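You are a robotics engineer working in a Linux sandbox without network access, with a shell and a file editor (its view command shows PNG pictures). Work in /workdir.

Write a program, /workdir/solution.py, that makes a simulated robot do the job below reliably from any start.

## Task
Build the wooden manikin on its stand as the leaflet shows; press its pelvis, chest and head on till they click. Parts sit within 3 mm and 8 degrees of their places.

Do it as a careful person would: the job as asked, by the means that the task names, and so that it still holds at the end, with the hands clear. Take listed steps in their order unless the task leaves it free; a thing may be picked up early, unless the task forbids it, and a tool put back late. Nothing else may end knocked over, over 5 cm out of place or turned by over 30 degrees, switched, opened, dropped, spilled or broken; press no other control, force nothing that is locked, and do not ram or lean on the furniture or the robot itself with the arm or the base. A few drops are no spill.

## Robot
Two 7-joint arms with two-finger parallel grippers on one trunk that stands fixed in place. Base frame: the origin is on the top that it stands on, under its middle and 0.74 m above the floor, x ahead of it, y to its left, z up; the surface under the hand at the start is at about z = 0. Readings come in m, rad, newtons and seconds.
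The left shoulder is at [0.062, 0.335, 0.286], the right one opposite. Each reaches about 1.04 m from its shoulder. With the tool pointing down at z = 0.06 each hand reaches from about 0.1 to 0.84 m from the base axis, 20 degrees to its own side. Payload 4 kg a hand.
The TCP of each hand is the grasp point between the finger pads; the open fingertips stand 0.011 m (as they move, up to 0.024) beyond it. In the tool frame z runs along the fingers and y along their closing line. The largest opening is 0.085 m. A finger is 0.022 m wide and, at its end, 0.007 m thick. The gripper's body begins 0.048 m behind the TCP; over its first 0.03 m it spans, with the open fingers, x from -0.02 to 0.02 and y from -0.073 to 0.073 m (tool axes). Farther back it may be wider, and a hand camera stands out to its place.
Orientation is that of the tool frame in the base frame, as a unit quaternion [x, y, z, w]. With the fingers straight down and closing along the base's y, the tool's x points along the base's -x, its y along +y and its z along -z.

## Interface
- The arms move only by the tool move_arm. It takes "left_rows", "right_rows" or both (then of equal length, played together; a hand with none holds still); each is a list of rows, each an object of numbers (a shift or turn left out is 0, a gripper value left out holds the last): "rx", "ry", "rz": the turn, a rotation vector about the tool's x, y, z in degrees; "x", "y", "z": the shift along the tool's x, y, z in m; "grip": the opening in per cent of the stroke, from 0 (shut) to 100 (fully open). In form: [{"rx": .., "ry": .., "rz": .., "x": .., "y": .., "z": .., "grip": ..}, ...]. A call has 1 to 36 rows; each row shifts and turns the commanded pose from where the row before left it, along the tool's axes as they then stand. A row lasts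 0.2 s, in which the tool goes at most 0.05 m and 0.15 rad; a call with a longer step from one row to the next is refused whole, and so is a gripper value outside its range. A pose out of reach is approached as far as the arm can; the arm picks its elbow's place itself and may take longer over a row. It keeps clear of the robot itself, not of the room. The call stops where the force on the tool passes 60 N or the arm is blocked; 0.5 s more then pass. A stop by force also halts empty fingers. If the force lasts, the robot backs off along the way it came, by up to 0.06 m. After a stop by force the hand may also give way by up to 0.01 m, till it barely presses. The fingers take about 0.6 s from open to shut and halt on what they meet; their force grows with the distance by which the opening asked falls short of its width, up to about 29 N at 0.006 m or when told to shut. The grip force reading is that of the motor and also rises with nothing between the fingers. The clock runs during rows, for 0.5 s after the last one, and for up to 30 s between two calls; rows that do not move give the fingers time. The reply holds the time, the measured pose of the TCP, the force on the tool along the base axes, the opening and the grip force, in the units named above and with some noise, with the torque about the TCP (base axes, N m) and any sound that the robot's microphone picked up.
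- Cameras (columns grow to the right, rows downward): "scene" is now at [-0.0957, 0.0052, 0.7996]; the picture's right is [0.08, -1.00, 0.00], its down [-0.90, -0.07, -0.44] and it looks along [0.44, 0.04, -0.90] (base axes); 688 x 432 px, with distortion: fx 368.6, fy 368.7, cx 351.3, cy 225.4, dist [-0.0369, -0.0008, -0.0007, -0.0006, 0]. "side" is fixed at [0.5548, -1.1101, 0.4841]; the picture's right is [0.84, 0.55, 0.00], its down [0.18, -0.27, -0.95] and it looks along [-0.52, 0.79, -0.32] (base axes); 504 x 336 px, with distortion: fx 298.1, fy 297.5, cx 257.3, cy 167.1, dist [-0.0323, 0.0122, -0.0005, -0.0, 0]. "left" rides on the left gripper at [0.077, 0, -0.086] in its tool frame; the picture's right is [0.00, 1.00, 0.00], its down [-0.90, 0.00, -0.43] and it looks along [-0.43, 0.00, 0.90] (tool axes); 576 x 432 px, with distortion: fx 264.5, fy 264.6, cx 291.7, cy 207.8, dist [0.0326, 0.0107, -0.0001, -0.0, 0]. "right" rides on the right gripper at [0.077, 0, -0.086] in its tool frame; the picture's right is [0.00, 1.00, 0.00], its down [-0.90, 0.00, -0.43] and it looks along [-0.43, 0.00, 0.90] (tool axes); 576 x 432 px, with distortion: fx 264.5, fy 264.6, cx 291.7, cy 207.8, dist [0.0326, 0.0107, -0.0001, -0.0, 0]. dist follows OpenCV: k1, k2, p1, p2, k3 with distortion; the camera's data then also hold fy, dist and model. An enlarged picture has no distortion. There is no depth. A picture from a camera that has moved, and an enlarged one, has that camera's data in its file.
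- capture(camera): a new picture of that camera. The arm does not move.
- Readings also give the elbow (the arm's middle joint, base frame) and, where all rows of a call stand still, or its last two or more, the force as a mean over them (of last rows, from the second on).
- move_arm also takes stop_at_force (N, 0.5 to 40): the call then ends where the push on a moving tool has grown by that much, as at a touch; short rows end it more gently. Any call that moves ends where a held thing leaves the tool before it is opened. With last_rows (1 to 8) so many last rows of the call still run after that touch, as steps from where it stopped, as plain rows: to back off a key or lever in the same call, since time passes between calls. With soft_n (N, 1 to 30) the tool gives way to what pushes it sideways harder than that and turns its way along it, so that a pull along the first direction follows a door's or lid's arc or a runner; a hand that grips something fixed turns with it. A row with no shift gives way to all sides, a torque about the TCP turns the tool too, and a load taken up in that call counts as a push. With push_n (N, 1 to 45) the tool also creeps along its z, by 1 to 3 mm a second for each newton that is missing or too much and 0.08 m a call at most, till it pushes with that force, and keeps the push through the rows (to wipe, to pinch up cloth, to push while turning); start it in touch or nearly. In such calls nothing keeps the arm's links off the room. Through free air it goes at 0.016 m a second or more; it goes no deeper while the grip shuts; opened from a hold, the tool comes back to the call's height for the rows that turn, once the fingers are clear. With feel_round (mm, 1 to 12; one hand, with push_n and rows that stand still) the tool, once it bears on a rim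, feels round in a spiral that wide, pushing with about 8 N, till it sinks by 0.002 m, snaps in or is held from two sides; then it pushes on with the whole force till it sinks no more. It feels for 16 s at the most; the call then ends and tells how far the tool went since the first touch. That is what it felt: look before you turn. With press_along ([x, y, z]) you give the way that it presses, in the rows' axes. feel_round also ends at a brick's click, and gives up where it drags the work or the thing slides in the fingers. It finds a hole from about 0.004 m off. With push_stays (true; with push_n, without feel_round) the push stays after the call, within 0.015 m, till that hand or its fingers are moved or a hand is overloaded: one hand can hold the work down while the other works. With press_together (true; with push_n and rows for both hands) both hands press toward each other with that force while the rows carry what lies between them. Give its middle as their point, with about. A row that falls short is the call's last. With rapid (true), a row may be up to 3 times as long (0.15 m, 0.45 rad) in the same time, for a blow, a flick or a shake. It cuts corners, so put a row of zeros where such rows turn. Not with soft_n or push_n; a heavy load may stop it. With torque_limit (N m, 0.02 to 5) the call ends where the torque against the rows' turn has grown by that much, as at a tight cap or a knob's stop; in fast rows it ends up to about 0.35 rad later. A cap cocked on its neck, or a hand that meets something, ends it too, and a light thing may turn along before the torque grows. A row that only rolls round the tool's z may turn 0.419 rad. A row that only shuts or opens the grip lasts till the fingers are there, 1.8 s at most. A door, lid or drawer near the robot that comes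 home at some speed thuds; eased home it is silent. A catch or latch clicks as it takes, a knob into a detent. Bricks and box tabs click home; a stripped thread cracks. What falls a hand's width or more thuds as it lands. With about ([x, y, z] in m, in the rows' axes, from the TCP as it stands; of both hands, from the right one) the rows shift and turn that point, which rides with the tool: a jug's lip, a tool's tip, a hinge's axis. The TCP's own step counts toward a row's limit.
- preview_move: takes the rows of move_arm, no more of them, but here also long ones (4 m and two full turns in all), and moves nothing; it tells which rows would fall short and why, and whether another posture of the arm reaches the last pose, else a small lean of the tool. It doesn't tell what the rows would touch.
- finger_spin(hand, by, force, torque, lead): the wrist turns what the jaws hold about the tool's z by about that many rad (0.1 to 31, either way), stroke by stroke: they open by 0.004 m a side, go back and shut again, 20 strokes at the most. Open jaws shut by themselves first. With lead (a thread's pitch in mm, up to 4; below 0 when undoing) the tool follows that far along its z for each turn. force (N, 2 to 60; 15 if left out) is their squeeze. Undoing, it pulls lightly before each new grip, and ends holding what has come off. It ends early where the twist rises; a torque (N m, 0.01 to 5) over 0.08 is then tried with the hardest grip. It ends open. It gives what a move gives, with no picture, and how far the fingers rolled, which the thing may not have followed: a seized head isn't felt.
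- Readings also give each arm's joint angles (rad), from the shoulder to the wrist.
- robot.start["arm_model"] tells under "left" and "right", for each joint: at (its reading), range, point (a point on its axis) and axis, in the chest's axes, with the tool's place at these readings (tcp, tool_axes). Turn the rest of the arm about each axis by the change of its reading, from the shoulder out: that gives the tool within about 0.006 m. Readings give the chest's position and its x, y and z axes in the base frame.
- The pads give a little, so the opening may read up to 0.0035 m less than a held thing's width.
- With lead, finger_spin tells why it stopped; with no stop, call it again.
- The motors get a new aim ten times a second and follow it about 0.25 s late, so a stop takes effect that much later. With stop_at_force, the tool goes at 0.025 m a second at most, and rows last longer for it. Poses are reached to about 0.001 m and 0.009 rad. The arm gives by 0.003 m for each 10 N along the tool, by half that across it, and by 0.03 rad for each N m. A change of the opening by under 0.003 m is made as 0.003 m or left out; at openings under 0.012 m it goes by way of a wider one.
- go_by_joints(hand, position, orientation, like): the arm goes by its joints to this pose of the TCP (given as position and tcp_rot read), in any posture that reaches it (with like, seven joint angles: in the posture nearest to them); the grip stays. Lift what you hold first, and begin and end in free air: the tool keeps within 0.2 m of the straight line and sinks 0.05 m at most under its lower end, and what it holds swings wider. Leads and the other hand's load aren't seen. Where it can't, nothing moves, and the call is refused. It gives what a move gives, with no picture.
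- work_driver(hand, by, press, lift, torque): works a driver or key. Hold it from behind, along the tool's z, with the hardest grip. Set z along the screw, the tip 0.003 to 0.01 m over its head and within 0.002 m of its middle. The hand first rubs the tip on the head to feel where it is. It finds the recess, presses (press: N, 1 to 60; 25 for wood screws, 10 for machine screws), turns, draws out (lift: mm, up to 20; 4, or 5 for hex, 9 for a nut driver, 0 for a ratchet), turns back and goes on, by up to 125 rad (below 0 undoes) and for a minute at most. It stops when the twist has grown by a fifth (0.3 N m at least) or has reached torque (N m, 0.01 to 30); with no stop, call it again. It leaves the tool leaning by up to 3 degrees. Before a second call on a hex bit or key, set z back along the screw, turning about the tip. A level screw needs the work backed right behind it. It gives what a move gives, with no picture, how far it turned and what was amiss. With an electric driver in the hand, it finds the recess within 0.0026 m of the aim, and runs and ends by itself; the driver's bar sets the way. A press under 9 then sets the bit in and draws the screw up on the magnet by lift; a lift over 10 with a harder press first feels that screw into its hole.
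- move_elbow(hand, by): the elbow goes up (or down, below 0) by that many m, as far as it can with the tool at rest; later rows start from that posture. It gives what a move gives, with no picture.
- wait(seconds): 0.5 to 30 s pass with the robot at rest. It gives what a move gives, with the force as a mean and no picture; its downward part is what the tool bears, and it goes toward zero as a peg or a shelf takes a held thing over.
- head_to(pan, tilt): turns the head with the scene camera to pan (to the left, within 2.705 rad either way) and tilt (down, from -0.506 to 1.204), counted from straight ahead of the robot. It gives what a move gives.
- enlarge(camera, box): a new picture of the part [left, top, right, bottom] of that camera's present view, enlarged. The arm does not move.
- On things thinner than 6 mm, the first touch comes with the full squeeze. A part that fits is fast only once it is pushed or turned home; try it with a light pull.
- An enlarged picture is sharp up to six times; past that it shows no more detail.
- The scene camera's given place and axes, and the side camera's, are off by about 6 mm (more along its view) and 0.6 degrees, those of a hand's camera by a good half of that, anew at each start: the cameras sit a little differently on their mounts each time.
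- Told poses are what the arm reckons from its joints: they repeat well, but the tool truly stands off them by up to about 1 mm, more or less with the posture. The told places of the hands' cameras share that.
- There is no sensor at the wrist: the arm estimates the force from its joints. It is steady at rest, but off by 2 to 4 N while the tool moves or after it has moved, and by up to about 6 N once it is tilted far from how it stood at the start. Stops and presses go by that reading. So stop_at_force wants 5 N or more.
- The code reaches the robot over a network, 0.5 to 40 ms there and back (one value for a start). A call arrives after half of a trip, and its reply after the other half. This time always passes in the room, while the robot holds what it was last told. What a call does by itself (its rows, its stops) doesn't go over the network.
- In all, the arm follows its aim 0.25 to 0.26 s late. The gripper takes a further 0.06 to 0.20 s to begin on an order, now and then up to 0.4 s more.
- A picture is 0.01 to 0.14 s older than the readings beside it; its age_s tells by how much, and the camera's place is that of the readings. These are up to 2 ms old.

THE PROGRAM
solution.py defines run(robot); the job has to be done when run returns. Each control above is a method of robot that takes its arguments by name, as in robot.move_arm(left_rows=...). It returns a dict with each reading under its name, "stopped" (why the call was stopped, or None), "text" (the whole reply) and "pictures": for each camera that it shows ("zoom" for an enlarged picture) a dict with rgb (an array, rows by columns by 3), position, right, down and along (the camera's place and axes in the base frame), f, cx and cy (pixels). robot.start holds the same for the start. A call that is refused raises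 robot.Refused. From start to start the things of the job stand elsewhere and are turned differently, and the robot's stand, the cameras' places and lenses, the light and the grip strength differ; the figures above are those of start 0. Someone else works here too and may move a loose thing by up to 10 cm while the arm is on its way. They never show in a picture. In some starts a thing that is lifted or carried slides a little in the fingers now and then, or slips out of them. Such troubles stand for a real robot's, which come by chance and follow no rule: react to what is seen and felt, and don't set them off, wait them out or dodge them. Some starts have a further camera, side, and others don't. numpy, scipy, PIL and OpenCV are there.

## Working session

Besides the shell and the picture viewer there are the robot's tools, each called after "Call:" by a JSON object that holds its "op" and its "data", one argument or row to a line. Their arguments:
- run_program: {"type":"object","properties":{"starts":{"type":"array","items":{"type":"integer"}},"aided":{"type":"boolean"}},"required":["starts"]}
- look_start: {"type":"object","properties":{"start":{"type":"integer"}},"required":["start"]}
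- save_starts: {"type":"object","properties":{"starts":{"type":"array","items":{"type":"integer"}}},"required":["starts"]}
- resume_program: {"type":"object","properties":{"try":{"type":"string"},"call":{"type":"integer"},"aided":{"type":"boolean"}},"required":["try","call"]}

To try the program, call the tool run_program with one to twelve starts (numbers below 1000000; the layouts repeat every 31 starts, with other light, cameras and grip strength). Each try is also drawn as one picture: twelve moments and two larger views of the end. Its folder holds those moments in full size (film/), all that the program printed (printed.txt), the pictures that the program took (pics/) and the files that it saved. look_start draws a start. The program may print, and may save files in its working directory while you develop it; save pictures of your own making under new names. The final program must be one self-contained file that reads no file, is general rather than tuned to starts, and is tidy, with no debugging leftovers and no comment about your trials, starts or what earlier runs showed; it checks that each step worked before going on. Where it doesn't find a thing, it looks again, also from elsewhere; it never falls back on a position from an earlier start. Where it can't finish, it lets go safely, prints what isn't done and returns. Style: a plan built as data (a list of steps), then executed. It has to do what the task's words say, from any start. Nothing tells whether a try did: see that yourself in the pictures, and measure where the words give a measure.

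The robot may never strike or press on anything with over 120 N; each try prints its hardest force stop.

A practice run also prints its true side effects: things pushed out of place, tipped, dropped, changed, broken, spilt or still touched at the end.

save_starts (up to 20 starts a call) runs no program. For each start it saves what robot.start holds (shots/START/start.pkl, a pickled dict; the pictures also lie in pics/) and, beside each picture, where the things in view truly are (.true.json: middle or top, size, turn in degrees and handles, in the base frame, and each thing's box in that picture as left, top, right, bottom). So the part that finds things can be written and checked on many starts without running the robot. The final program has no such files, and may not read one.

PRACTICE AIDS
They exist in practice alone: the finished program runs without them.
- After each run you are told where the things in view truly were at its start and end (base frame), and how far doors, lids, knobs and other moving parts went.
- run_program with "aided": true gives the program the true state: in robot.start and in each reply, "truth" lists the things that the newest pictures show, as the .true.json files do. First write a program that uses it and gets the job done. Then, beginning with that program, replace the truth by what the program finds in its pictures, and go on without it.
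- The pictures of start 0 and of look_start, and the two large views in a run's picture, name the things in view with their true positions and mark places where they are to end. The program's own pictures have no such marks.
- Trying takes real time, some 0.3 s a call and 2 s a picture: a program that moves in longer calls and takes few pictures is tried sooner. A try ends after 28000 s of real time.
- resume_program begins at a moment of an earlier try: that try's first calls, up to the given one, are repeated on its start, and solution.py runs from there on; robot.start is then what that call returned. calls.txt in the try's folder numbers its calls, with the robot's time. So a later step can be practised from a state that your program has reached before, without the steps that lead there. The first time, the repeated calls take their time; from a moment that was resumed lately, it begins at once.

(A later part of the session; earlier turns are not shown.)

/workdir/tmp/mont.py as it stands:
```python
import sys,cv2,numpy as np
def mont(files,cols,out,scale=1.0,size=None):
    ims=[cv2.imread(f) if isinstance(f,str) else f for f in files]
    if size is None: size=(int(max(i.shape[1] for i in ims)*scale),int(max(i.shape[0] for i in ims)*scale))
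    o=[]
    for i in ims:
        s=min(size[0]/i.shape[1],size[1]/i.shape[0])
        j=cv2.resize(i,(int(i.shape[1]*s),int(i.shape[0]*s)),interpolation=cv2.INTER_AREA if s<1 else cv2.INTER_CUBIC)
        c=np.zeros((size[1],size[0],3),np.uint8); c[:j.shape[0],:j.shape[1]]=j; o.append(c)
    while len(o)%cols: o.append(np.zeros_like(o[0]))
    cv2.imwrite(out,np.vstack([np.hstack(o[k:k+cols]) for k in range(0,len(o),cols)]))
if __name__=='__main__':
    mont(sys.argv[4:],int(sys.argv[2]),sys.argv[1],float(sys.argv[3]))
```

```bash
cd /workdir; cat dev/f_room.py; cat dev/dbg.py dev/build.py; cat tmp/lg.sh; ls runs runs/015*
```

```text
from e_arm import *


# ---------------------------------------------------------------- the room

def box_between(low, high):
    return shift((np.array(low) + high) / 2), (np.array(high) - low) / 2


def viewpoints(arm, eyes, target, rolls, aside=0.0):
    """Tool poses that put the camera at the eyes, with the target in the part of the picture that the fingers leave free."""
    along = unit(target - eyes)
    right = unit(np.cross(along, EZ) - 0.001 * EY)
    axes = np.stack([right, np.cross(along, right), along], -1) @ rot(EZ, rolls) @ rot(EX, -17 * DEG) @ rot(EY, aside)
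    return frame(axes, eyes) @ inverse(arm.mount)


def direction(azimuth, elevation):
    return np.stack(np.broadcast_arrays(np.cos(azimuth) * np.cos(elevation), np.sin(azimuth) * np.cos(elevation), np.sin(elevation)), -1)


TABLE = box_between((-1, -2, -0.5), (2, 2, 0))
MAST_FOOT = box_between((-0.1, -0.047, 0), (0.072, 0.047, 0.11))
MAST = np.r_[np.c_[np.linspace((-0.01, 0, 0.1), (-0.12, 0, 0.8), 24), np.full(24, 0.036)], [(-0.12, 0, 0.82, 0.13)]]


class Room:
    """The robot, what it knows of its surroundings, and how it looks at them."""

    def __init__(self, robot):
        self.link, self.rng = Link(robot), np.random.default_rng(0)
        self.arms = [Arm(self.link, hand, self.rng) for hand in HANDS]
        self.stand = None
        self.loose, self.built = [], []     # the parts that lie about, and those that sit in their places
        self.clutter = np.zeros((0, 3))     # points of other things on the table
        self.boards = []
        self.furniture = [box_between((0.68, -2, 0), (2, 2, 2)), box_between((0.4, -2, 0), (1, 2, 0.28))]
        self.unseen = [box_between((-0.05, -2, 0), (1, 2, 0.18))]

    def other(self, arm):
        return self.arms[arm is self.arms[0]]

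    def ground(self):
        return Obstacles([TABLE] + self.boards, points=self.disc())

    def things(self, arm, without=(), extra=(), parked=False):
        """Everything but the ground that an arm must keep off, with the other arm as it stands or parked."""
        bodies = [body for body in self.loose + self.built + list(extra) if body not in without]
        points = [self.clutter] + [body.skin for body in bodies]
        if self.stand is not None:
            points.append(self.stand.skin[self.stand.skin[:, 2] > STAND_HEIGHT + 0.001])
        balls = np.concatenate([MAST, arm.column, self.other(arm).balls(HOME if parked else None)])
        return Obstacles([MAST_FOOT] + self.furniture + self.unseen, balls, np.concatenate(points))

    def disc(self):
        return self.stand.skin[self.stand.skin[:, 2] < STAND_HEIGHT + 0.001]

    def airspace(self, arm, parked=False):
        """The bounds for long moves, which also keep out of the layer in which a part may have come to stand unseen."""
        return self.things(arm, parked=parked).plus([box_between((-0.05, -2, -1), (2, 2, 0.075))])

    def look(self, arm, points=None, box=None):
        """An enlarged view of the points from where the hand is, or None if they are out of sight."""
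        box = arm.camera.box_round(arm.pose @ arm.mount, points) if box is None else box
        if box is None:
            return None
        picture = arm.camera.enlarge(box)
        screens = np.concatenate([MAST] + [each.balls(fine=True) for each in self.arms])
        return View(picture, arm.pose @ arm.mount, arm.camera.tint, screens)

    def peer(self, arm, eye, target, scatter=0.04, rolls=(0, np.pi), aside=0.0):
        """Brings the hand's camera near the eye, looking at the target; tells whether that could be done."""
        moves = self.rng.normal(0, 1, (150, 3)) * np.linspace(0, 2 * scatter, 150)[:, None]
        turns = self.rng.normal(0, 1, 150) * np.linspace(0, 0.5, 150)
        tools = viewpoints(arm, eye + moves, target, self.rng.choice(rolls, 150) + turns, aside)
        return arm.visit(tools, norm(moves) / scatter + 2 * np.abs(turns), self.airspace(arm))

    def watch(self, arm, points, taken, keep_off=np.zeros((0, 4))):
        """A view of the points from the side, across the directions that are taken already; None if there is none to be had."""
        target, count = points.mean(0), 2500
        nearest = 0.13 + 1.1 * norm(points - target).max()
        azimuth, elevation, distance = self.rng.uniform((-np.pi, 8 * DEG, nearest), (np.pi, 50 * DEG, nearest + 0.22), (count, 3)).T
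        eyes = target + distance[:, None] * direction(azimuth, elevation)
        tools = viewpoints(arm, eyes, target, self.rng.uniform(-np.pi, np.pi, count), self.rng.uniform(-25, 25, count) * DEG)
        costs = 8 * distance + 2 * np.abs(elevation - 22 * DEG)
        for view in taken:
            costs += 4 * np.cos(azimuth - np.arctan2(*(view.pose[:2, 3] - target[:2])[::-1])) ** 2
        obstacles = self.airspace(arm).plus(balls=keep_off)
        free = np.flatnonzero(arm.within_reach(tools))
        free = free[obstacles.gap_at(tools[free], HAND_BULK) > 0.02] if len(free) else free
        screens = np.concatenate([MAST, arm.column, self.other(arm).balls(fine=True)])
        few = points[::1 + len(points) // 40]
        costs[free] += [6 * hidden(eyes[i], few, screens).mean() for i in free]
        return self.look(arm, points) if len(free) and arm.visit(tools[free], costs[free], obstacles) else None

    def park(self, arm):
        arm.travel(HOME, self.airspace(arm))

    def make_way(self, arm):
        """Parks the other arm, so that this one can withdraw."""
        try:
            self.park(self.other(arm))
        except NoWay:
            if Obstacles([], self.other(arm).balls()).gap_at(np.array(arm.trail), HAND_BULK).min() < 0.005:
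                raise

    # Getting ready.

    def raise_hands(self):
        for arm in self.arms:
            high = frame(arm.pose[:3, :3], np.maximum(arm.pose[:3, 3], (-1, -1, 0.36)))
            if norm(high[:3, 3] - arm.pose[:3, 3]) > 0.005:
                arm.slide(high, step=0.03)

    def find_stand(self):
        """Looks over the table from several places till the stand's white soles show."""
        grid = Grid((-0.05, -1, 0), (0.7, 1.1, 0), 0.004)
        for x, y in ((0.2, 0.25), (0.2, -0.1), (0.25, 0.6), (0.35, 0.1), (0.35, 0.45), (0.25, -0.45)):
            arm = self.arms[y < 0]
            self.park(self.other(arm))
            if not self.peer(arm, np.array([x, y, 0.55]), np.array([0.27, y, 0])):
                continue
            for spot in dark_discs(self.look(arm, box=np.r_[0, 0, arm.camera.size]), grid):
                guess = shift((*spot, STAND_HEIGHT))
                view = self.look(arm, apply(guess, STAND.pieces[0]))
                pose = view and match_marks(view, guess, np.arange(0, 180, 5) * DEG)
                if pose is not None:
                    self.stand = Body(STAND, frame(rot(EZ, np.arctan2(pose[1, 0], pose[0, 0])), (*pose[:2, 3], STAND_HEIGHT)))
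                    x, y = pose[:2, 3]
                    self.furniture = [box_between((x + 0.47, -2, 0), (2, 2, 2)), box_between((-1, y + 0.97, 0), (2, 2, 2)),
                                      box_between((-0.05, -2, 0), (1, y - 0.47, 0.16)),
                                      box_between((0.42, -2, 0), (1, y - 0.47, 0.28))]
                    self.unseen = [box_between((0, y - 0.5, 0), (1, y + 0.5, 0.09)),
                                   box_between((x + 0.21, y - 0.35, 0), (1, y + 0.35, 0.28))]
                    return
        raise Trouble("the stand is not to be seen")

    def calibrate(self, arm):
        """Finds how the hand's camera sits on its mount, from views of the stand's soles."""
        self.park(self.other(arm))
        target = place(self.stand.pose, SOLE_MARKS.mean((0, 1)))
        toward = np.arctan2(*(arm.chain.shoulder - target)[1::-1])
        far = norm((arm.chain.shoulder - target)[:2]) > 0.65
        sightings, tints = [], []
        for distance, azimuth, elevation, roll, aside in CALIBRATION:
            eye = target + distance * direction(toward + azimuth * DEG / (1 + far), (elevation - 12 * far) * DEG)
            if not self.peer(arm, eye, target, 0.03, [roll * DEG], aside * DEG):
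                continue
            view = self.look(arm, apply(self.stand.pose, STAND.pieces[0] * 1.15))
            pose = view and match_marks(view, self.stand.pose, [0])
            if pose is not None:
                sightings.append((arm.pose, inverse(view.pose) @ pose))
                ring = apply(pose, STAND.pieces[0][:40] * (1.2, 1.2, 1))
                tints.append([sample(hue, view.project(ring[view.shows(ring)])[None])[0] for hue in view.hues])
        if len(sightings) < 4:
            raise Trouble(f"the {arm.hand} camera does not see the stand well enough")
        arm.camera.tint = arm.camera.tint + np.median(np.concatenate(tints, 1), 1)
        tools, seen = np.array(sightings).swapaxes(0, 1)
        marks = SOLE_MARKS[:, ::12].reshape(-1, 3)
        wanted = apply(seen, marks)

        def misfit(x):
            stand = nudged(self.stand.pose, np.r_[x[6:9], 0, 0, x[9]])
            local = apply(inverse(tools @ nudged(arm.mount, x[:6])) @ stand, marks)
            across = local[..., :2] * wanted[..., 2:] / local[..., 2:] - wanted[..., :2]
            middle = across.mean(1, keepdims=True)
            return np.r_[middle.ravel() / 0.0005, (across - middle).ravel() / 0.0002, x[:6] / spread(5, 0.6), x[8] / 0.001]

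        x = least_squares(misfit, np.zeros(10), x_scale=0.001, loss="soft_l1").x
        arm.mount, self.stand.pose = nudged(arm.mount, x[:6]), nudged(self.stand.pose, np.r_[x[6:8], 0, 0, 0, x[9]])

    def overview(self, scatter):
        """Views of the whole table round the stand, from near and far."""
        views = []
        y = self.stand.pose[1, 3]
        for ahead, left in OVERVIEW + self.rng.normal(0, scatter, (len(OVERVIEW), 2)):
            arm = self.arms[bool(y + left < 0)]
            self.park(self.other(arm))
            if self.peer(arm, np.array([ahead, y + left, 0.49 + 2 * scatter]), np.array([0.25, y + 0.9 * left, 0])):
                views += [self.look(arm, box=box) for box in arm.camera.halves()]
        return views

    def survey(self, wanted):
        """Finds the parts that lie about, and what stands round them; while some are missing, it looks again from elsewhere."""
        y, views = self.stand.pose[1, 3], []
        for scatter, more in ((0, 0), (0.05, 0.12)):
            views += self.overview(scatter)
            grid = Grid((0.04 - more, y - 0.47 - more), (0.52 + more / 2, y + 0.42), 0.002)
            self.loose, wood = find_parts(views, grid, wanted, self.built)
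            if len(self.loose) == len(wanted):
                break
        self.boards, pegs = find_boards(views, grid, self.loose + self.built)
        self.clutter = np.concatenate([wood[(wood[:, 1] < y + 0.38) & (wood[:, 0] > 0.03)], pegs])
        leaflet = find_leaflet(views, self.stand)
        self.unseen = [self.unseen[-1] if leaflet is None else leaflet]


# Distance, azimuth from the arm's side, elevation, roll, and how far aside the picture shows the stand.
CALIBRATION = ((0.38, 0, 70, 0, 0), (0.25, -40, 60, 0, 25), (0.36, -50, 50, 60, -25), (0.25, 0, 45, 90, 0),
               (0.37, 0, 45, 0, 25), (0.25, 45, 55, -60, -25), (0.36, 50, 55, -90, 10), (0.27, 10, 75, -20, -10))
OVERVIEW = ((0.12, -0.34), (0.4, -0.34), (0.4, -0.12), (0.12, -0.12), (0.12, 0.12), (0.4, 0.12), (0.4, 0.34), (0.12, 0.34))
"""Development wrapper: logs calls and fits."""
import sys,time,pickle,traceback,functools,os
sys.path.insert(0,'/workdir/tmp')
import numpy as np, cv2
cv2.setNumThreads(1)
from mont import mont
np.set_printoptions(precision=2,suppress=True,linewidth=200)
T0=time.time(); F=None; DEPTH=[0]; N=[0]; NF=[0]; STATE={}
def P(*a):
    global F
    if F is None: F=open('log.txt','w')
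    print(f'{time.time()-T0:5.0f} c{N[0]:<4d}'+' '*DEPTH[0],*a,file=F,flush=True)
def short(x):
    if hasattr(x,'hand') and hasattr(x,'chain'): return x.hand
    if hasattr(x,'kind') and hasattr(x,'middle'): return f'{x.kind.name}@{x.middle*1e3}'
    if type(x).__name__ in('Put','Press'): return str(x)
    if type(x).__name__=='Grasp':
        t=x.part.pose@np.linalg.inv(x.grip)
        return f'G({x.arm.hand} {short(x.part)} w{x.width*1e3:.1f} gap{x.gap*1e3:.1f} cost{x.cost:.1f} z{t[:3,2]} rise{x.target.rise*1e3:.0f})'
    if isinstance(x,float): return '%.4f'%x
    return ''
def trace(cls,name):
    f=getattr(cls,name)
    @functools.wraps(f)
    def g(self,*a,**k):
        P(name,*[short(x) for x in a]); DEPTH[0]+=1
        try: return f(self,*a,**k)
        except Exception as e:
            if not getattr(e,'told',0):
                e.told=1; P('!!',type(e).__name__,e)
                if type(e).__name__!='Trouble': P(traceback.format_exc())
            raise
        finally: DEPTH[0]-=1
    setattr(cls,name,g)
def install(M,pics=True):
    """M: dict of module globals that hold the names."""
    Link=M['Link']; call=Link.call
    def call2(self,control,**k):
        N[0]+=1; STATE['link']=self
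        try: r=call(self,control,**k)
        except Exception as e:
            P('  > REFUSED',control,e,{a:(np.array(b) if isinstance(b,list) and not a.endswith('rows') else '') for a,b in k.items()},k.get('hand'),np.array(self.state.get(str(k.get('hand'))+'_joint angles')),np.array(self.state.get(str(k.get('hand'))+'_position'))); raise
        odd=[l for l in r.get('text','').split('\n') if not l.startswith(('left_','right_','chest','head','t:','heard','stopped'))] if control in('move_arm','go_by_joints') else []
        if odd: P('   ODD',odd)
        snd=[l for l in r.get('text','').split('\n') if 'heard' in l.lower()]
        if 'feel_round' in k: P('   TEXT',{a:b for a,b in r.items() if not a.startswith(('left','right','chest','head','pictures','text','truth'))},[l for l in r['text'].split('\n') if not l.startswith(('left','right','chest','head'))])
        if r.get('stopped') or snd or 'stop_at_force' in k or 'push_n' in k:
            h=k.get('hand') or ('left' if 'left_rows' in k else 'right')
            P('  >',control,h,{a:b for a,b in k.items() if not a.endswith('rows') and a not in('position','orientation','like')},r.get('stopped'),snd,'pos',np.array(r[h+'_position'])*1e3,'F',np.array(r[h+'_contact_force']))
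        return r
    Link.call=call2
    for c,names in (('Room','find_stand calibrate survey'),('Handler','pick check_load bring let_go set_down put_aside free_hands'),('Builder','choose sight settle thread seat put press recover inspect')):
        for n in names.split():
            if n in vars(M[c]): trace(M[c],n)
    B=M['Builder']; hl=B.height_left
    def hl2(self,arm,step,bearers):
        r=hl(self,arm,step,bearers); P('height_left %.1f'%(r*1e3),'exact',arm.exact_pose()[:3,3]*1e3); return r
    B.height_left=hl2
    H=M['Handler']; cl=H.check_load
    def cl2(self,arm):
        a=arm.load; cl(self,arm); b=arm.load; R=arm.pose[:3,:3]
        d=1e3*R@(b.middle-a.middle); r=np.degrees(M['offset'](b.pose,a.pose)[3:])
        if np.linalg.norm(d)>1.5 or np.linalg.norm(r)>4: P('SLID',a.kind.name,d,r)
    H.check_load=cl2
    R=M['Room']; sv=R.survey; ov=R.overview; got=[]
    def ov2(self,*a):
        v=ov(self,*a); got.extend(v); return v
    def sv2(self,wanted):
        got.clear(); sv(self,wanted); P('found',len(self.loose),'of',len(wanted),'views',len(got),[k.name for k in set(wanted) if wanted.count(k)>sum(b.kind is k for b in self.loose)])
        K=M['KINDS']; STATE['ns']=STATE.get('ns',0)+1
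        pickle.dump(dict(views=[dict(rgb=v.rgb,f=v.focal,cx=v.centre[0],cy=v.centre[1],pose=v.pose,tint=v.tint,screens=v.screens) for v in got] if STATE['ns']>1 else [],stand=self.stand.pose,
          wanted=[K.index(k) for k in wanted],loose=[(K.index(b.kind),b.pose) for b in self.loose],built=[(K.index(b.kind),b.pose) for b in self.built],boards=self.boards,clutter=self.clutter,unseen=self.unseen,furniture=self.furniture),open('sv%d.pkl'%STATE['ns'],'wb'))
    R.survey=sv2; R.overview=ov2
    st=B.settle
    def st2(self,arm,goal,play):
        n=N[0]; r=st(self,arm,goal,play); P('settled in',(N[0]-n-1)//2-1,'miss',1e3*(goal[:3,3]-M['place'](r,arm.load.pose[:3,3])),'rot',np.degrees(M['offset'](goal,r@arm.load.pose)[3:]),'exact',arm.exact_pose()[:3,3]*1e3); return r
    B.settle=st2
    fit=M['fit']; offset=M['offset']
    def fit2(views,bodies,spreads,*a,**k):
        r=fit(views,bodies,spreads,*a,**k)
        who=sys._getframe(1).f_code.co_name
        if who in('identify','match_marks'): return r
        if who=='check_load' and r.support()*r.hits.sum()<=1.1*sys._getframe(1).f_locals['most']: return r
        NF[0]+=1
        P(f'fit{NF[0]}',who,' | '.join(f'{b.kind.name} d{np.round(1e3*(n.middle-b.middle),1)} r{np.round(np.degrees(offset(n.pose,b.pose)[3:]),1)} '+','.join('%d/%d'%(h,c) for h,c in zip(r.hits[:,i],r.counts[:,i])) for i,(b,n) in enumerate(zip(bodies,r.bodies))),
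          'doubt %.3f'%(1e3*r.doubt(r.bodies[0].pose[:3,3])) if len(bodies)>1 else '')
        if pics and views:
            ims=[]
            for v in r.views:
                im=v.rgb[...,::-1].copy(); im=(255*(im/255.)**0.7).astype(np.uint8)
                for b in r.bodies:
                    tr=M['mark_outline'] if b.kind is M['STAND'] else M['outline']
                    p,_=tr(v,b,np.zeros(im.shape[:2],np.uint8))
                    if len(p):
                        hid=M['hidden'](v.pose[:3,3],p,v.screens)
                        for q,h in zip(v.project(p),hid): cv2.circle(im,tuple((q.clip(-1e4,1e4)*16).astype(int).tolist()),16,(255,0,0) if h else (0,255,0),-1,cv2.LINE_AA,4)
                ims.append(im)
            os.makedirs('fits',exist_ok=True); mont(ims,len(ims),f'fits/{NF[0]}.jpg',size=(480,400))
        return r
    M['fit']=fit2
import re,sys,shutil
parts=[]
for n in 'a_base b_shapes c_vision d_survey e_arm f_room g_plan h_job'.split():
    s=open(f'/workdir/dev/{n}.py').read()
    parts.append(re.sub(r'^from [a-h]_\w+ import \*\n+','',s).rstrip('\n')+'\n')
full='\n\n'.join(parts)
open('/workdir/dev/full.py','w').write(full)
if sys.argv[1:]==['final']: open('/workdir/solution.py','w').write(full)
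else: open('/workdir/solution.py','w').write('''import sys
sys.path.insert(0,'/workdir/dev')
import full, dbg
dbg.install(vars(full))
full.print=lambda *a: dbg.P('PRINT',*a)
def run(robot):
    try: full.run(robot)
    except Exception as e:
        import traceback; dbg.P('CRASH',traceback.format_exc()); print('CRASH',repr(e))
    dbg.P('END')
''')
print(full.count('\n'),'lines')
#!/bin/bash
# lg.sh run_start [before] : context of troubles
grep -v "^.\{12\} *\(check_load\|choose\|let_go\|settle \|sight\|free_hands\)" runs/$1/log.txt | cut -c1-${3:-210} | grep -B${2:-5} "!!\|CRASH" | uniq -s 12
runs:
002_start0
003_start0
004_start0
005_start0
006_start0
007_start0
008_start0
009_start0
010_start1
010_start3
011_start10
011_start11
011_start12
011_start13
011_start14
011_start2
011_start4
011_start5
011_start6
011_start7
011_start8
011_start9
012_start1
012_start4
013_start1
013_start4
014_start1
014_start2
014_start3
014_start4
015_start2
015_start3
015_start4
015_start5
015_start6
015_start7

runs/015_start2:
calls.txt
film
film.png
fits
log.txt
pics
printed.txt
solution.py
sv1.pkl
sv2.pkl
sv3.pkl
sv4.pkl

runs/015_start3:
calls.txt
film
film.png
fits
log.txt
pics
printed.txt
solution.py
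sv1.pkl
sv2.pkl
sv3.pkl
sv4.pkl
sv5.pkl

runs/015_start4:
calls.txt
film
film.png
fits
log.txt
pics
printed.txt
solution.py
sv1.pkl
sv2.pkl
sv3.pkl
sv4.pkl
sv5.pkl
sv6.pkl
sv7.pkl
sv8.pkl
sv9.pkl

runs/015_start5:
calls.txt
film
film.png
fits
log.txt
pics
printed.txt
solution.py
sv1.pkl
sv10.pkl
sv2.pkl
sv3.pkl
sv4.pkl
sv5.pkl
sv6.pkl
sv7.pkl
sv8.pkl
sv9.pkl

runs/015_start6:
calls.txt
film
film.png
fits
log.txt
pics
printed.txt
solution.py
sv1.pkl
sv10.pkl
sv11.pkl
sv12.pkl
sv13.pkl
sv14.pkl
sv15.pkl
sv16.pkl
sv17.pkl
sv2.pkl
sv3.pkl
sv4.pkl
sv5.pkl
sv6.pkl
sv7.pkl
sv8.pkl
sv9.pkl

runs/015_start7:
calls.txt
film
film.png
fits
log.txt
pics
printed.txt
solution.py
sv1.pkl
sv10.pkl
sv11.pkl
sv12.pkl
sv13.pkl
sv14.pkl
sv15.pkl
sv16.pkl
sv17.pkl
sv18.pkl
sv2.pkl
sv3.pkl
sv4.pkl
sv5.pkl
sv6.pkl
sv7.pkl
sv8.pkl
sv9.pkl
```

```bash
cd /workdir; cat dev/g_plan.py
```

```text
from f_room import *


# ---------------------------------------------------------------- choosing a grasp

PAD_WIDTH, PAD_LENGTH = 0.022, 0.037
SAFE_HEIGHT = 0.10


def aloft(tool, balls, least=0.01):
    """The pose over this one from which long moves can start."""
    return raised(tool, max(SAFE_HEIGHT - np.min(apply(tool, balls[:, :3])[:, 2] - balls[:, 3]), least))


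def way_in(tool, balls, back):
    """From the free air down, and then along the fingers to the pose."""
    stage = tool @ shift(-back * EZ)
    return [aloft(stage, balls), stage, tool]


def swept(way):
    return np.concatenate([way[:1]] + [line_of(a, b, 0.008) for a, b in zip(way, way[1:])])


def symmetries(kind):
    count = kind.turns or 36
    return frame(rot(EZ, np.arange(count) * 2 * np.pi / count))


def shortfall(value, wish, scale):
    return (np.maximum(wish - value, 0) / scale) ** 2


def lean(tools):
    return angle_between(tools[..., :3, 2], -EZ)


def sample_grips(part, rng, count):
    """Random ways to pinch a part from above or aslant: its poses in the tool's axes, its widths, and their costs."""
    kind = part.kind
    holds = [kind.holds[i] for i in rng.integers(len(kind.holds), size=count)]
    start, end = (np.array([getattr(hold, name) for hold in holds]) * MM for name in ("start", "end"))
    spot = start + rng.random((count, 1)) * (end - start)
    down = -part.pose[2, :3]
    across = np.cross(EZ, down + rng.normal(0, 0.08, (count, 3)))
    closing = unit([any_way if hold.closing is None else hold.closing for hold, any_way in zip(holds, across)])
    closing *= rng.choice((-1, 1), (count, 1))
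    along = rot(closing, rng.uniform(-75, 75, count) * DEG) @ unit(down - closing * (closing @ down)[:, None])[..., None]
    axes = np.stack([np.cross(closing, along[..., 0]), closing, along[..., 0]], -1)
    bite, aside = rng.uniform(0.002, 0.014, count), rng.triangular(-0.008, 0, 0.008, count)
    tips = spot + (axes @ np.c_[aside, 0 * bite, bite][..., None])[..., 0]
    sunk = tips @ down + np.abs(down @ axes[..., :2]) @ (PAD_WIDTH / 2, 0.012) - np.max(kind.corners @ down)
    lift = np.maximum(sunk + rng.uniform(0.0015, 0.003, count), 0)
    aside, bite = aside - lift * (axes[..., 0] @ down), bite - lift * (axes[..., 2] @ down)
    local = (thinned(kind.skin, 0.0035).astype(np.float32) - np.float32(spot)[:, None]) @ np.float32(axes)
    x, y, z = np.moveaxis(local, -1, 0)
    between = (np.abs(x - aside[:, None]) < PAD_WIDTH / 2) & (np.abs(z - bite[:, None] + PAD_LENGTH / 2) < PAD_LENGTH / 2)
    width = 2 * np.max(np.abs(y) * between, 1).astype(float)
    meant = 2 * np.max(np.abs(y) * (np.hypot(x, z) < 0.005), 1)
    origin = spot + (axes @ np.c_[aside, 0 * bite, bite - finger_reach(np.minimum(width, FULL_GAP))][..., None])[..., 0]
    cost = np.array([hold.cost for hold in holds]) + shortfall(np.minimum(bite, PAD_WIDTH / 2 - np.abs(aside)), 0.008, 0.004)
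    good = (bite > 0.001) & (np.abs(aside) < 0.009) & (width < meant + 0.0025) & (width < 0.07) & (np.abs(closing @ down) < 0.6)
    return inverse(frame(axes, origin))[good], width[good], cost[good]


@dataclass
class Target:
    """Where a part is to go: its pose there, and from how high above it comes straight down."""
    pose: np.ndarray
    rise: float
    turns: np.ndarray           # those that leave it as good as it is


@dataclass
class Delivery:
    """How a held part gets to its target, and the hand away from it."""
    pose: np.ndarray            # the part's, turned as suits the hand
    way: list                   # of the tool, to where the part hovers over its place
    posture: np.ndarray         # at the way's start
    gap: float                  # the opening that lets it go
    cost: float


@dataclass
class Grasp:
    arm: Arm
    part: Body
    grip: np.ndarray            # the part's pose in the tool's axes
    width: float
    gap: float                  # the opening with which the hand comes
    posture: np.ndarray         # at the start of its way in
    target: Target
    cost: float


class Planner:
    """Chooses how one arm takes a part and brings it to a target."""

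    def __init__(self, room, arm, part, target, instead_of=None, ease=0.0):
        self.room, self.arm, self.part, self.target = room, arm, part, target
        self.ease = ease * 0.002            # how much of the usual margins may be used up,
        self.slack = 0.1 - 0.05 * ease      # in the room and in the joints
        self.ground = room.ground()
        self.before = room.things(arm, without=[part, instead_of], extra=[part], parked=True)
        self.carrying = room.things(arm, without=[part, instead_of], parked=True)
        self.after = room.things(arm, without=[part, instead_of], extra=[Body(part.kind, target.pose)], parked=True)
        self.poses = target.pose @ target.turns

    def tightness(self, things, tools, balls):
        """The cost of passing so near to other things and to the ground; inf where it is too near."""
        free, height = things.gap_at(tools, balls, 0.007), self.ground.gap_at(tools, balls, 0.003)
        cost = shortfall(free, 0.007, 0.003) + shortfall(height, 0.003, 0.002)
        return np.where(np.minimum(free, height) > 0.001 - self.ease, cost, np.inf)

    def best_opening(self, things, tools, widths):
        """For each pose the opening that leaves the most room, and its cost."""
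        gaps, costs = np.zeros(len(tools)), np.full(len(tools), np.inf)
        open_ones = np.arange(len(tools))
        for room in (0.0025, 0.0045, 0.007):
            if len(open_ones):
                cost = self.tightness(things, tools[open_ones], np.array([hand_balls(width + 2 * room) for width in widths[open_ones]]))
                better = cost < costs[open_ones]
                open_ones = open_ones[better]
                gaps[open_ones], costs[open_ones] = widths[open_ones] + 2 * room, cost[better]
        return gaps, costs

    def rough_cost(self, tools, things):
        """How awkward the poses are for the arm; inf where they are out of reach or the hand's body has no room."""
        cost = np.full(len(tools), np.inf)
        maybe = np.flatnonzero((lean(tools) < 100 * DEG) & self.arm.within_reach(tools))
        if len(maybe):
            maybe = maybe[things.plus([TABLE]).gap_at(tools[maybe], HAND_BODY, 0.005) > 0.004 - self.ease]
        if len(maybe):
            cost[maybe] = self.arm.rough_postures(tools[maybe], READY, SWIVELS[::2], self.slack)[1].min(1)
        return cost + shortfall(-lean(tools), -45 * DEG, 40 * DEG)

    def delivery(self, grip, width, pose, gap):
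        """The delivery with this grip and turn if its whole way is clear, else None."""
        hand, load = hand_balls(width), carried_balls(self.part.kind, grip)
        both, tool = np.concatenate([hand, load]), pose @ inverse(grip)
        way = way_in(raised(tool, self.target.rise), both, 0.06)
        out = way_in(tool, hand_balls(gap), 0.05)
        cost = max(self.tightness(self.carrying, swept(way + [tool]), hand).max(),
                   self.tightness(self.after, swept(out), hand_balls(gap)).max())
        if cost == np.inf or self.carrying.gap_at(swept(way), load).min() < 0.003 - self.ease:
            return None
        posture = self.arm.posture_for(np.array(way + out), self.carrying, 0.004 - self.ease, self.slack)
        if posture is None or self.carrying.gap_at(np.array([way[0], out[0]]), both).min() < 0.012 - 2 * self.ease:
            return None
        return Delivery(pose, way, posture, gap, cost)

    def deliver(self, grip, width):
        """The best delivery of a part that is in the hand already, or None."""
        tools = self.poses @ inverse(grip)
        gaps, costs = self.best_opening(self.after, tools, np.full(len(tools), width))
        costs += self.rough_cost(tools, self.after)
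        for i in np.argsort(costs)[:np.isfinite(costs).sum()]:
            found = self.delivery(grip, width, self.poses[i], gaps[i])
            if found is not None:
                return found
        return None

    def pickup(self, grip, width, gap):
        """The posture from which the hand gets to this grip and away with the part, or None."""
        tool, hand = self.part.pose @ inverse(grip), hand_balls(gap)
        way = way_in(tool, hand, 0.045)
        both = np.concatenate([hand_balls(width), carried_balls(self.part.kind, grip)])
        lift = [tool, aloft(tool, both)]
        if (self.tightness(self.before, swept(way), hand).max() == np.inf
                or self.carrying.gap_at(swept(lift), hand_balls(width)).min() < 0.001
                or min(self.before.gap_at(way[0], hand), self.carrying.gap_at(lift[1], both)) < 0.012):
            return None
        return self.arm.posture_for(np.array(way + lift), self.carrying, 0.004 - self.ease, self.slack)

    def grasp(self, count, limit=np.inf):
        """The best of so many random grasps that allows a delivery and costs less than the limit, or None."""
        grips, widths, costs = sample_grips(self.part, self.room.rng, count)
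        picks = self.part.pose @ inverse(grips)
        costs += self.rough_cost(picks, self.before)
        which = np.repeat(np.flatnonzero(costs < limit), min(len(self.poses), 3))
        poses = self.poses[(np.arange(len(which)) * 13) % len(self.poses)]
        seats = poses @ inverse(grips[which])
        costs = costs[which] + self.rough_cost(seats, self.after)
        order, best = np.argsort(costs), None
        for batch in (order[first:first + 80] for first in range(0, len(order), 80)):
            batch = batch[costs[batch] < limit]
            gaps, more = self.best_opening(self.before, picks[which[batch]], widths[which[batch]])
            total = costs[batch] + more
            batch, gaps, total = batch[total < limit], gaps[total < limit], total[total < limit]
            releases, more = self.best_opening(self.after, seats[batch], widths[which[batch]])
            total += more
            for j in np.argsort(total)[:min(np.sum(total < limit), 8)]:
                i = which[batch[j]]
                posture = self.pickup(grips[i], widths[i], gaps[j])
                if posture is not None and self.delivery(grips[i], widths[i], poses[batch[j]], releases[j]) is not None:
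                    best, limit = Grasp(self.arm, self.part, grips[i], widths[i], gaps[j], posture, self.target, total[j]), total[j] - 0.2
                    break
        return best


def best_grasp(room, parts, target, counts=(600, 3000), limit=12.0, instead_of=None):
    """The best way for either arm to bring one of the parts to the target, or None."""
    planners, best = [Planner(room, arm, part, target, instead_of) for part in parts for arm in room.arms], None
    for count in counts:
        for planner in planners:
            best = planner.grasp(count, limit if best is None else best.cost - 0.2) or best
        if best is not None and best.cost < 2.5:
            break
    return best


def resting_places(room, part, downs):
    """Random poses in which the part would rest on a free, level spot, with one of these directions down."""
    kind, things = part.kind, room.things(room.arms[0], without=[part], parked=True)
    centre = room.stand.pose[:2, 3]
    for _ in range(2000):
        spot = room.rng.uniform((0.14, centre[1] - 0.4), (0.45, centre[1] + 0.33))
        beyond = min([(np.abs(place(inverse(pose), (*spot, 0))[:2]) - half[:2]).max() for pose, half in room.boards], default=1)
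        if abs(beyond) > kind.radius and norm(spot - centre) > 0.12:
            turn = rot(EZ, room.rng.uniform(0, 2 * np.pi)) @ turn_onto(downs[room.rng.integers(len(downs))], -EZ)
            height = BOARD_HEIGHT * (beyond < 0) - ((kind.corners - kind.middle) @ turn[2]).min()
            pose = frame(turn, np.r_[spot, height] - turn @ kind.middle)
            if things.gap_at(pose, kind.balls) > 0.015:
                yield Target(pose, 0.008, symmetries(kind) if kind.turns or turn[2, 2] > 0.999 else np.eye(4)[None])


def best_detour(room, part, target=None, limit=16.0):
    """A grasp that sets the part down somewhere else: where the target, if there is one, is in good reach."""
    best, found = None, 0
    for tries, rest in zip(range(120), resting_places(room, part, part.kind.rests[:2] + [-part.pose[2, :3]])):
        onward = 0.0
        if target is not None:
            second = best_grasp(room, [Body(part.kind, rest.pose)], target, (500,), 4.5, part)
            onward = np.inf if second is None else second.cost
        first = onward < limit and best_grasp(room, [part], rest, (1200,), limit - onward)
        if first:
            first.cost += onward
            best, limit, found = first, first.cost - 0.2, found + 1
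        if best is not None and tries > 4 * best.cost:
            break
    return best
```

```bash
cd /workdir; sed -i "s/if not l.startswith(('left_','right_','chest','head','t:','heard','stopped'))\]/if not l.startswith(('left_','right_','chest','head','t:','heard','stopped')) and 'joints allow' not in l]/" dev/dbg.py
cat > tmp/lg.sh <<'E'
#!/bin/bash
# lg.sh run_start [before] : context of troubles
grep -v "joints allow" runs/$1/log.txt | grep -v "^.\{12\} *\(check_load\|choose\|let_go\|settle \|sight\|free_hands\)" | cut -c1-${3:-210} | grep -B${2:-5} "!!\|CRASH" | uniq -s 12
E
for s in 4 5 6; do echo == $s; grep "PRINT\|CRASH" runs/015_start$s/log.txt | cut -c1-170; done
```

```text
== 4
  527 c739  PRINT Trouble at 'put on the right upper arm': the upper arm cannot be brought to its place as it is held.
  538 c742  PRINT Trouble at 'put on the right upper arm': the right arm was stopped on its way: stopped (right hand): the held thing left the tool; the commanded pose is
  545 c751  PRINT Trouble at 'put on the right upper arm': not in place: upper arm.
  633 c835  PRINT Trouble at 'put on the left upper arm': the upper arm cannot be brought to its place as it is held.
  653 c857  PRINT Trouble at 'put on the left upper arm': not in place: chest, head.
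  659 c866  PRINT Trouble at 'put on the chest': not in place: waist.
  666 c874  PRINT Trouble at 'put on the waist': not in place: pelvis.
  737 c944  PRINT Trouble at 'put on the pelvis': no pelvis is to be seen.
  805 c1011 PRINT Trouble at 'put on the pelvis': no pelvis is to be seen.
  872 c1075 PRINT Trouble at 'put on the pelvis': no pelvis is to be seen.
  939 c1150 PRINT Trouble at 'put on the pelvis': no pelvis is to be seen.
 1007 c1223 PRINT Trouble at 'put on the pelvis': no pelvis is to be seen.
 1075 c1289 PRINT Trouble at 'put on the pelvis': no pelvis is to be seen.
 1149 c1365 PRINT Trouble at 'put on the pelvis': no pelvis is to be seen.
 1153 c1367 PRINT Not done: put on the pelvis; press the pelvis till it clicks; put on the waist; put on the chest; press the chest till it clicks; put on the head; press
== 5
  686 c920  PRINT Trouble at 'look the figure over': not in place: forearm.
  691 c928  PRINT Trouble at 'put on the left forearm': not in place: upper arm.
  701 c936  PRINT Trouble at 'put on the left upper arm': not in place: chest, head, upper arm, forearm.
  754 c999  PRINT Trouble at 'put on the chest': no chest is to be seen.
  807 c1068 PRINT Trouble at 'put on the chest': no chest is to be seen.
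  814 c1075 PRINT Trouble at 'put on the chest': not in place: waist.
  820 c1083 PRINT Trouble at 'put on the waist': not in place: pelvis.
  884 c1152 PRINT Trouble at 'put on the pelvis': no pelvis is to be seen.
  940 c1216 PRINT Trouble at 'put on the pelvis': no pelvis is to be seen.
  997 c1287 PRINT Trouble at 'put on the pelvis': no pelvis is to be seen.
 1049 c1352 PRINT Trouble at 'put on the pelvis': no pelvis is to be seen.
 1106 c1418 PRINT Trouble at 'put on the pelvis': no pelvis is to be seen.
 1159 c1482 PRINT Trouble at 'put on the pelvis': no pelvis is to be seen.
 1213 c1552 PRINT Trouble at 'put on the pelvis': no pelvis is to be seen.
 1214 c1554 PRINT Not done: put on the pelvis; press the pelvis till it clicks; put on the waist; put on the chest; press the chest till it clicks; put on the head; press
== 6
  103 c96   PRINT Trouble at 'put on the left foot': the foot cannot be brought to its place as it is held.
  316 c392  PRINT Trouble at 'put on the left thigh': the thigh and its peg cannot be seen well enough.
  652 c846  PRINT Trouble at 'put on the right upper arm': the upper arm cannot be brought to its place as it is held.
  792 c1038 PRINT Trouble at 'look the figure over': not in place: upper arm, forearm.
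  849 c1107 PRINT Trouble at 'put on the left upper arm': no upper arm is to be seen.
  904 c1176 PRINT Trouble at 'put on the left upper arm': no upper arm is to be seen.
  913 c1184 PRINT Trouble at 'put on the left upper arm': not in place: head.
  977 c1268 PRINT Trouble at 'put on the left upper arm': no upper arm is to be seen.
  986 c1277 PRINT Trouble at 'put on the left upper arm': not in place: chest, upper arm, forearm, head.
 1043 c1346 PRINT Trouble at 'put on the chest': no chest is to be seen.
 1050 c1352 PRINT Trouble at 'put on the chest': not in place: waist.
 1113 c1423 PRINT Trouble at 'put on the chest': no chest is to be seen.
 1176 c1490 PRINT Trouble at 'put on the chest': no chest is to be seen.
 1183 c1497 PRINT Trouble at 'put on the chest': not in place: waist.
 1192 c1507 PRINT Trouble at 'put on the waist': not in place: pelvis.
 1255 c1578 PRINT Trouble at 'put on the pelvis': no pelvis is to be seen.
 1315 c1644 PRINT Trouble at 'put on the pelvis': no pelvis is to be seen.
 1381 c1711 PRINT Trouble at 'put on the pelvis': no pelvis is to be seen.
 1443 c1771 PRINT Trouble at 'put on the pelvis': no pelvis is to be seen.
 1504 c1833 PRINT Trouble at 'put on the pelvis': no pelvis is to be seen.
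 1565 c1899 PRINT Trouble at 'put on the pelvis': no pelvis is to be seen.
 1627 c1968 PRINT Trouble at 'put on the pelvis': no pelvis is to be seen.
 1632 c1970 PRINT Not done: put on the pelvis; press the pelvis till it clicks; put on the waist; put on the chest; press the chest till it clicks; put on the head; press
```

```bash
cd /workdir; grep -v "joints allow" runs/015_start5/log.txt | grep "inspect" | sed -n 1,20p | cut -c1-170; echo; grep -v "joints allow" runs/015_start4/log.txt | awk '{c=substr($2,2)+0; if(c>=690 && c<=760) print}' | cut -c1-220 | head -70
```

```text
  683 c914  inspect
  686 c920   fit131 inspect foot d[-0.1  0.7 -0.3] r[ 0.1 -0.3 -1. ] 28/28,38/38 
  686 c920   fit132 inspect foot d[ 0.1  0.4 -0.1] r[-0.6 -0.3 -0.2] 46/48,26/30 
  686 c920   fit133 inspect shin d[-0.   0.4  0. ] r[-0.1 -0.   0.1] 33/33,40/41 
  686 c920   fit134 inspect shin d[ 0.5 -0.   0.3] r[0.2 0.5 0. ] 25/27,49/51 
  686 c920   fit135 inspect thigh d[-0.3  0.5 -0.1] r[-0.1 -0.1 -0.1] 38/40,61/64 
  686 c920   fit136 inspect thigh d[0.1 0.4 0.2] r[0.2 0.2 0.5] 39/39,48/53 
  686 c920   fit137 inspect pelvis d[-0.   0.3 -0.2] r[ 0.2 -0.2 -0.1] 61/61,60/61 
  686 c920   fit138 inspect waist d[ 0.4  0.5 -0.4] r[-0.1  0.3 -0.3] 32/33,18/18 
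  686 c920   fit139 inspect chest d[ 0.1  0.3 -0.5] r[ 0.2 -0.6  0.1] 59/92,75/124 
  686 c920   fit140 inspect head d[ 0.4  0.2 -0.3] r[0.1 0.2 0.2] 55/72,66/122 
  686 c920   fit141 inspect upper arm d[1.  0.3 0.6] r[-0.8 -0.2  1. ] 2/46,58/109 
  686 c920   fit142 inspect upper arm d[ 0.4  0.4 -0.7] r[-0.9 -0.2 -0.3] 43/87,76/84 
  686 c920   fit143 inspect forearm d[-0.2  0.7  0.4] r[-0.2 -0.6 -0.3] 0/75,59/185 
  686 c920   fit144 inspect forearm d[ 0.5  0.3 -1. ] r[ 0.   0.2 -0.4] 151/164,41/41 
  686 c920   inspect
  691 c928    fit145 inspect foot d[-0.2  0.2  0. ] r[-0.3 -0.4 -0.2] 31/32,34/35 
  691 c928    fit146 inspect foot d[-0.  -0.1  0.2] r[-0.4 -0.5 -0.2] 48/50,24/36 
  691 c928    fit147 inspect shin d[-0.1  0.2  0.1] r[-0.1  0.1  0. ] 31/32,44/48 
  691 c928    fit148 inspect shin d[ 0.4 -0.2  0.4] r[0.  0.3 0.1] 23/27,43/45 

  502 c694     settled in 18 miss [ 0.22  0.02 -0.24] rot [ 0.14  0.11 -0.  ] exact [251.49  79.02 273.84]
  503 c695       > move_arm left {'stop_at_force': 6} None [] pos [250.6  76.5 271.1] F [-1.  -3.3  6.6]
  503 c697     fit92 measure upper arm d[ 0.3 -0.2 -0.8] r[-0.5  0.8  0.1] 51/51,58/74 | chest d[-0.3 -0.3 -0.3] r[-0.   0.1  0.2] 6/6,41/61 doubt 1.033
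  504 c698     height_left 6.9 exact [251.65  77.82 270.57]
  505 c699       > move_arm left {'stop_at_force': 6} None [] pos [251.1  76.7 265.2] F [-1.3 -3.6  8. ]
  505 c701     fit93 measure upper arm d[ 0.3 -0.1 -2.8] r[2.8 2.6 0.7] 44/44,61/76 | chest d[ 0.1  0.  -0.3] r[-0.   0.   0.4] 0/1,36/57 doubt 1.126
  506 c702     height_left 0.5 exact [252.02  77.94 264.69]
  506 c702    let_go left 0.0315
  508 c706    fit94 measure upper arm d[ 0.4 -0.8 -0. ] r[3.6 3.8 0.4] 84/87,96/108 | chest d[-0.1 -1.1  0. ] r[0.2 0.4 0.7] 115/118,88/109 doubt 0.244
  510 c709  put put on the right upper arm
  510 c709   choose put on the right upper arm 
  510 c709   pick G(right upper arm@[132.09 169.99   7.48] w16.1 gap30.1 cost1.6 z[-0.11 -0.09 -0.99] rise16)
  517 c720    fit95 pick upper arm d[-0.  -0.   0.3] r[-0.9 -0.4 -0.2] 203/206,198/203 
  518 c722      > move_arm right {'stop_at_force': 8} None [] pos [130.5 169.4  28.4] F [-0.1 -1.5 -1.2]
  519 c725    check_load right
  519 c726     fit96 check_load upper arm d[ 0.1 -0.1 -0. ] r[ 3.6 -0.7  0.7] 103/103 
  519 c726   seat right put on the right upper arm 
  519 c726    bring right 
  522 c729     check_load right
  522 c730      fit97 check_load upper arm d[ 1.5 -0.4 -2.7] r[-1.8  2.5  0.1] 41/105 
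  523 c730      fit98 check_load upper arm d[ 1.7 -0.3 -5. ] r[ 0.2  9.  -0.4] 45/100 
  523 c730      fit99 check_load upper arm d[ 2.4 -0.1 -4.7] r[-0.   9.8 -1.1] 53/112 
  523 c730     SLID upper arm [-0.66  1.94  5.85] [-0.19 -5.18 -1.13]
  524 c733     check_load right
  524 c734      fit100 check_load upper arm d[-0.2  0.1  0.8] r[-0.9 -3.3  0.6] 56/114 
  524 c734      fit101 check_load upper arm d[-0.1  0.2 -4.1] r[-0.8  8.5 -0.2] 60/112 
  524 c734     SLID upper arm [0.12 0.45 0.78] [-0.87 -6.49 -0.13]
  526 c737     check_load right
  526 c738      fit102 check_load upper arm d[ 0.  -0.1 -0.6] r[-1.3 -1.3  0.7] 54/109 
  526 c738      fit103 check_load upper arm d[ 0.2  0.1 -2.6] r[0.5 8.6 0.8] 60/112 
  526 c738     SLID upper arm [-0.13  0.6   3.22] [ 0.65 -6.36  0.73]
  527 c739     !! Trouble the upper arm cannot be brought to its place as it is held
  527 c739  PRINT Trouble at 'put on the right upper arm': the upper arm cannot be brought to its place as it is held.
  527 c739  recover
  527 c739   free_hands
  527 c739    put_aside right
  527 c739     check_load right
  527 c740      fit104 check_load upper arm d[-0.3 -0.1  0.3] r[0.3 0.3 0.2] 53/112 
  527 c740      fit105 check_load upper arm d[-0.3 -0.1 -4. ] r[ 1.5 10.2  1. ] 63/113 
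  528 c740     SLID upper arm [ 0.23 -0.96 -5.05] [ 1.5  10.22  0.99]
  533 c740     set_down right 
  533 c740      bring right 
  538 c742         > go_by_joints right {'hand': 'right'} stopped (right hand): the held thing left the tool; the commanded pose is now the measured one ['heard: thud'] pos [364.5 -62.  219.1] F [ 0.7 -1.8 -2.1]
  538 c742       !! Trouble the right arm was stopped on its way: stopped (right hand): the held thing left the tool; the commanded pose is now the measured one
  538 c742  PRINT Trouble at 'put on the right upper arm': the right arm was stopped on its way: stopped (right hand): the held thing left the tool; the commanded pose is now the measured one.
  538 c742  recover
  538 c742   free_hands
  538 c742   inspect
  545 c751    fit106 inspect foot d[ 0.7 -1.   0.1] r[ 0.5 -0.4 -0.3] 30/33,52/53 
  545 c751    fit107 inspect foot d[ 0.1 -0.8 -0.3] r[-0.2 -0.5  0. ] 44/46,35/51 
  545 c751    fit108 inspect shin d[ 0.8 -0.4 -0.7] r[-0.2  0.2  0.2] 31/35,73/74 
  545 c751    fit109 inspect shin d[ 0.1 -0.6  0. ] r[-0.1  0.3 -0.1] 23/25,70/74 
  545 c751    fit110 inspect thigh d[ 0.2 -0.3 -0.2] r[-0.3  0.4 -0.3] 35/39,77/81 
  545 c751    fit111 inspect thigh d[-0.2 -0.5  0.6] r[ 0.2  0.3 -0.3] 41/41,64/70 
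  545 c751    fit112 inspect pelvis d[ 0.3 -0.9  0.2] r[ 0.3  0.5 -0.1] 64/66,36/63 
  545 c751    fit113 inspect waist d[ 0.4 -0.5 -0. ] r[-0.1 -0.1  0.3] 37/38,1/19 
  545 c751    fit114 inspect chest d[ 0.7 -0.4 -0.7] r[ 0.  -0.6  0. ] 107/124,77/132 
  545 c751    fit115 inspect head d[ 0.6 -0.2 -0.4] r[0.1 0.  0.6] 54/124,56/74 
  545 c751    fit116 inspect upper arm d[-0.8  0.3 -0.1] r[-0.4  0.2 -0.8] 1/45,31/115 
  545 c751    !! Trouble not in place: upper arm
  545 c751  PRINT Trouble at 'put on the right upper arm': not in place: upper arm.
  545 c751  recover
  545 c751   free_hands
  545 c751   inspect
  552 c760    fit117 inspect foot d[ 0.8 -0.4  0.4] r[-0.2 -0.4 -0.5] 29/29,26/26 
  552 c760    fit118 inspect foot d[ 0.1 -0.3  0.3] r[-0.1 -1.   0.9] 47/47,28/39 
  552 c760    fit119 inspect shin d[ 0.7  0.3 -0.2] r[ 0.   0.2 -0.1] 31/34,60/62 
  552 c760    fit120 inspect shin d[0.1 0.  0.4] r[0.1 0.  0.4] 25/27,56/58 
  552 c760    fit121 inspect thigh d[ 0.1  0.1 -0.4] r[0.1 0.5 0.4] 28/40,63/69 
  552 c760    fit122 inspect thigh d[-0.1 -0.1  1.1] r[0.3 0.1 0.2] 41/42,52/59 
```

```bash
cd /workdir; R=runs/015_start5/fits; python tmp/mont.py tmp/m.png 2 0.8 $R/139.jpg $R/141.jpg $R/143.jpg runs/015_start4/fits/116.jpg; R=runs/015_start4/fits;  python tmp/mont.py tmp/m2.png 4 0.8 $R/96.jpg $R/97.jpg $R/99.jpg $R/101.jpg $R/102.jpg $R/103.jpg $R/104.jpg $R/105.jpg
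```

```text
(no output)
```

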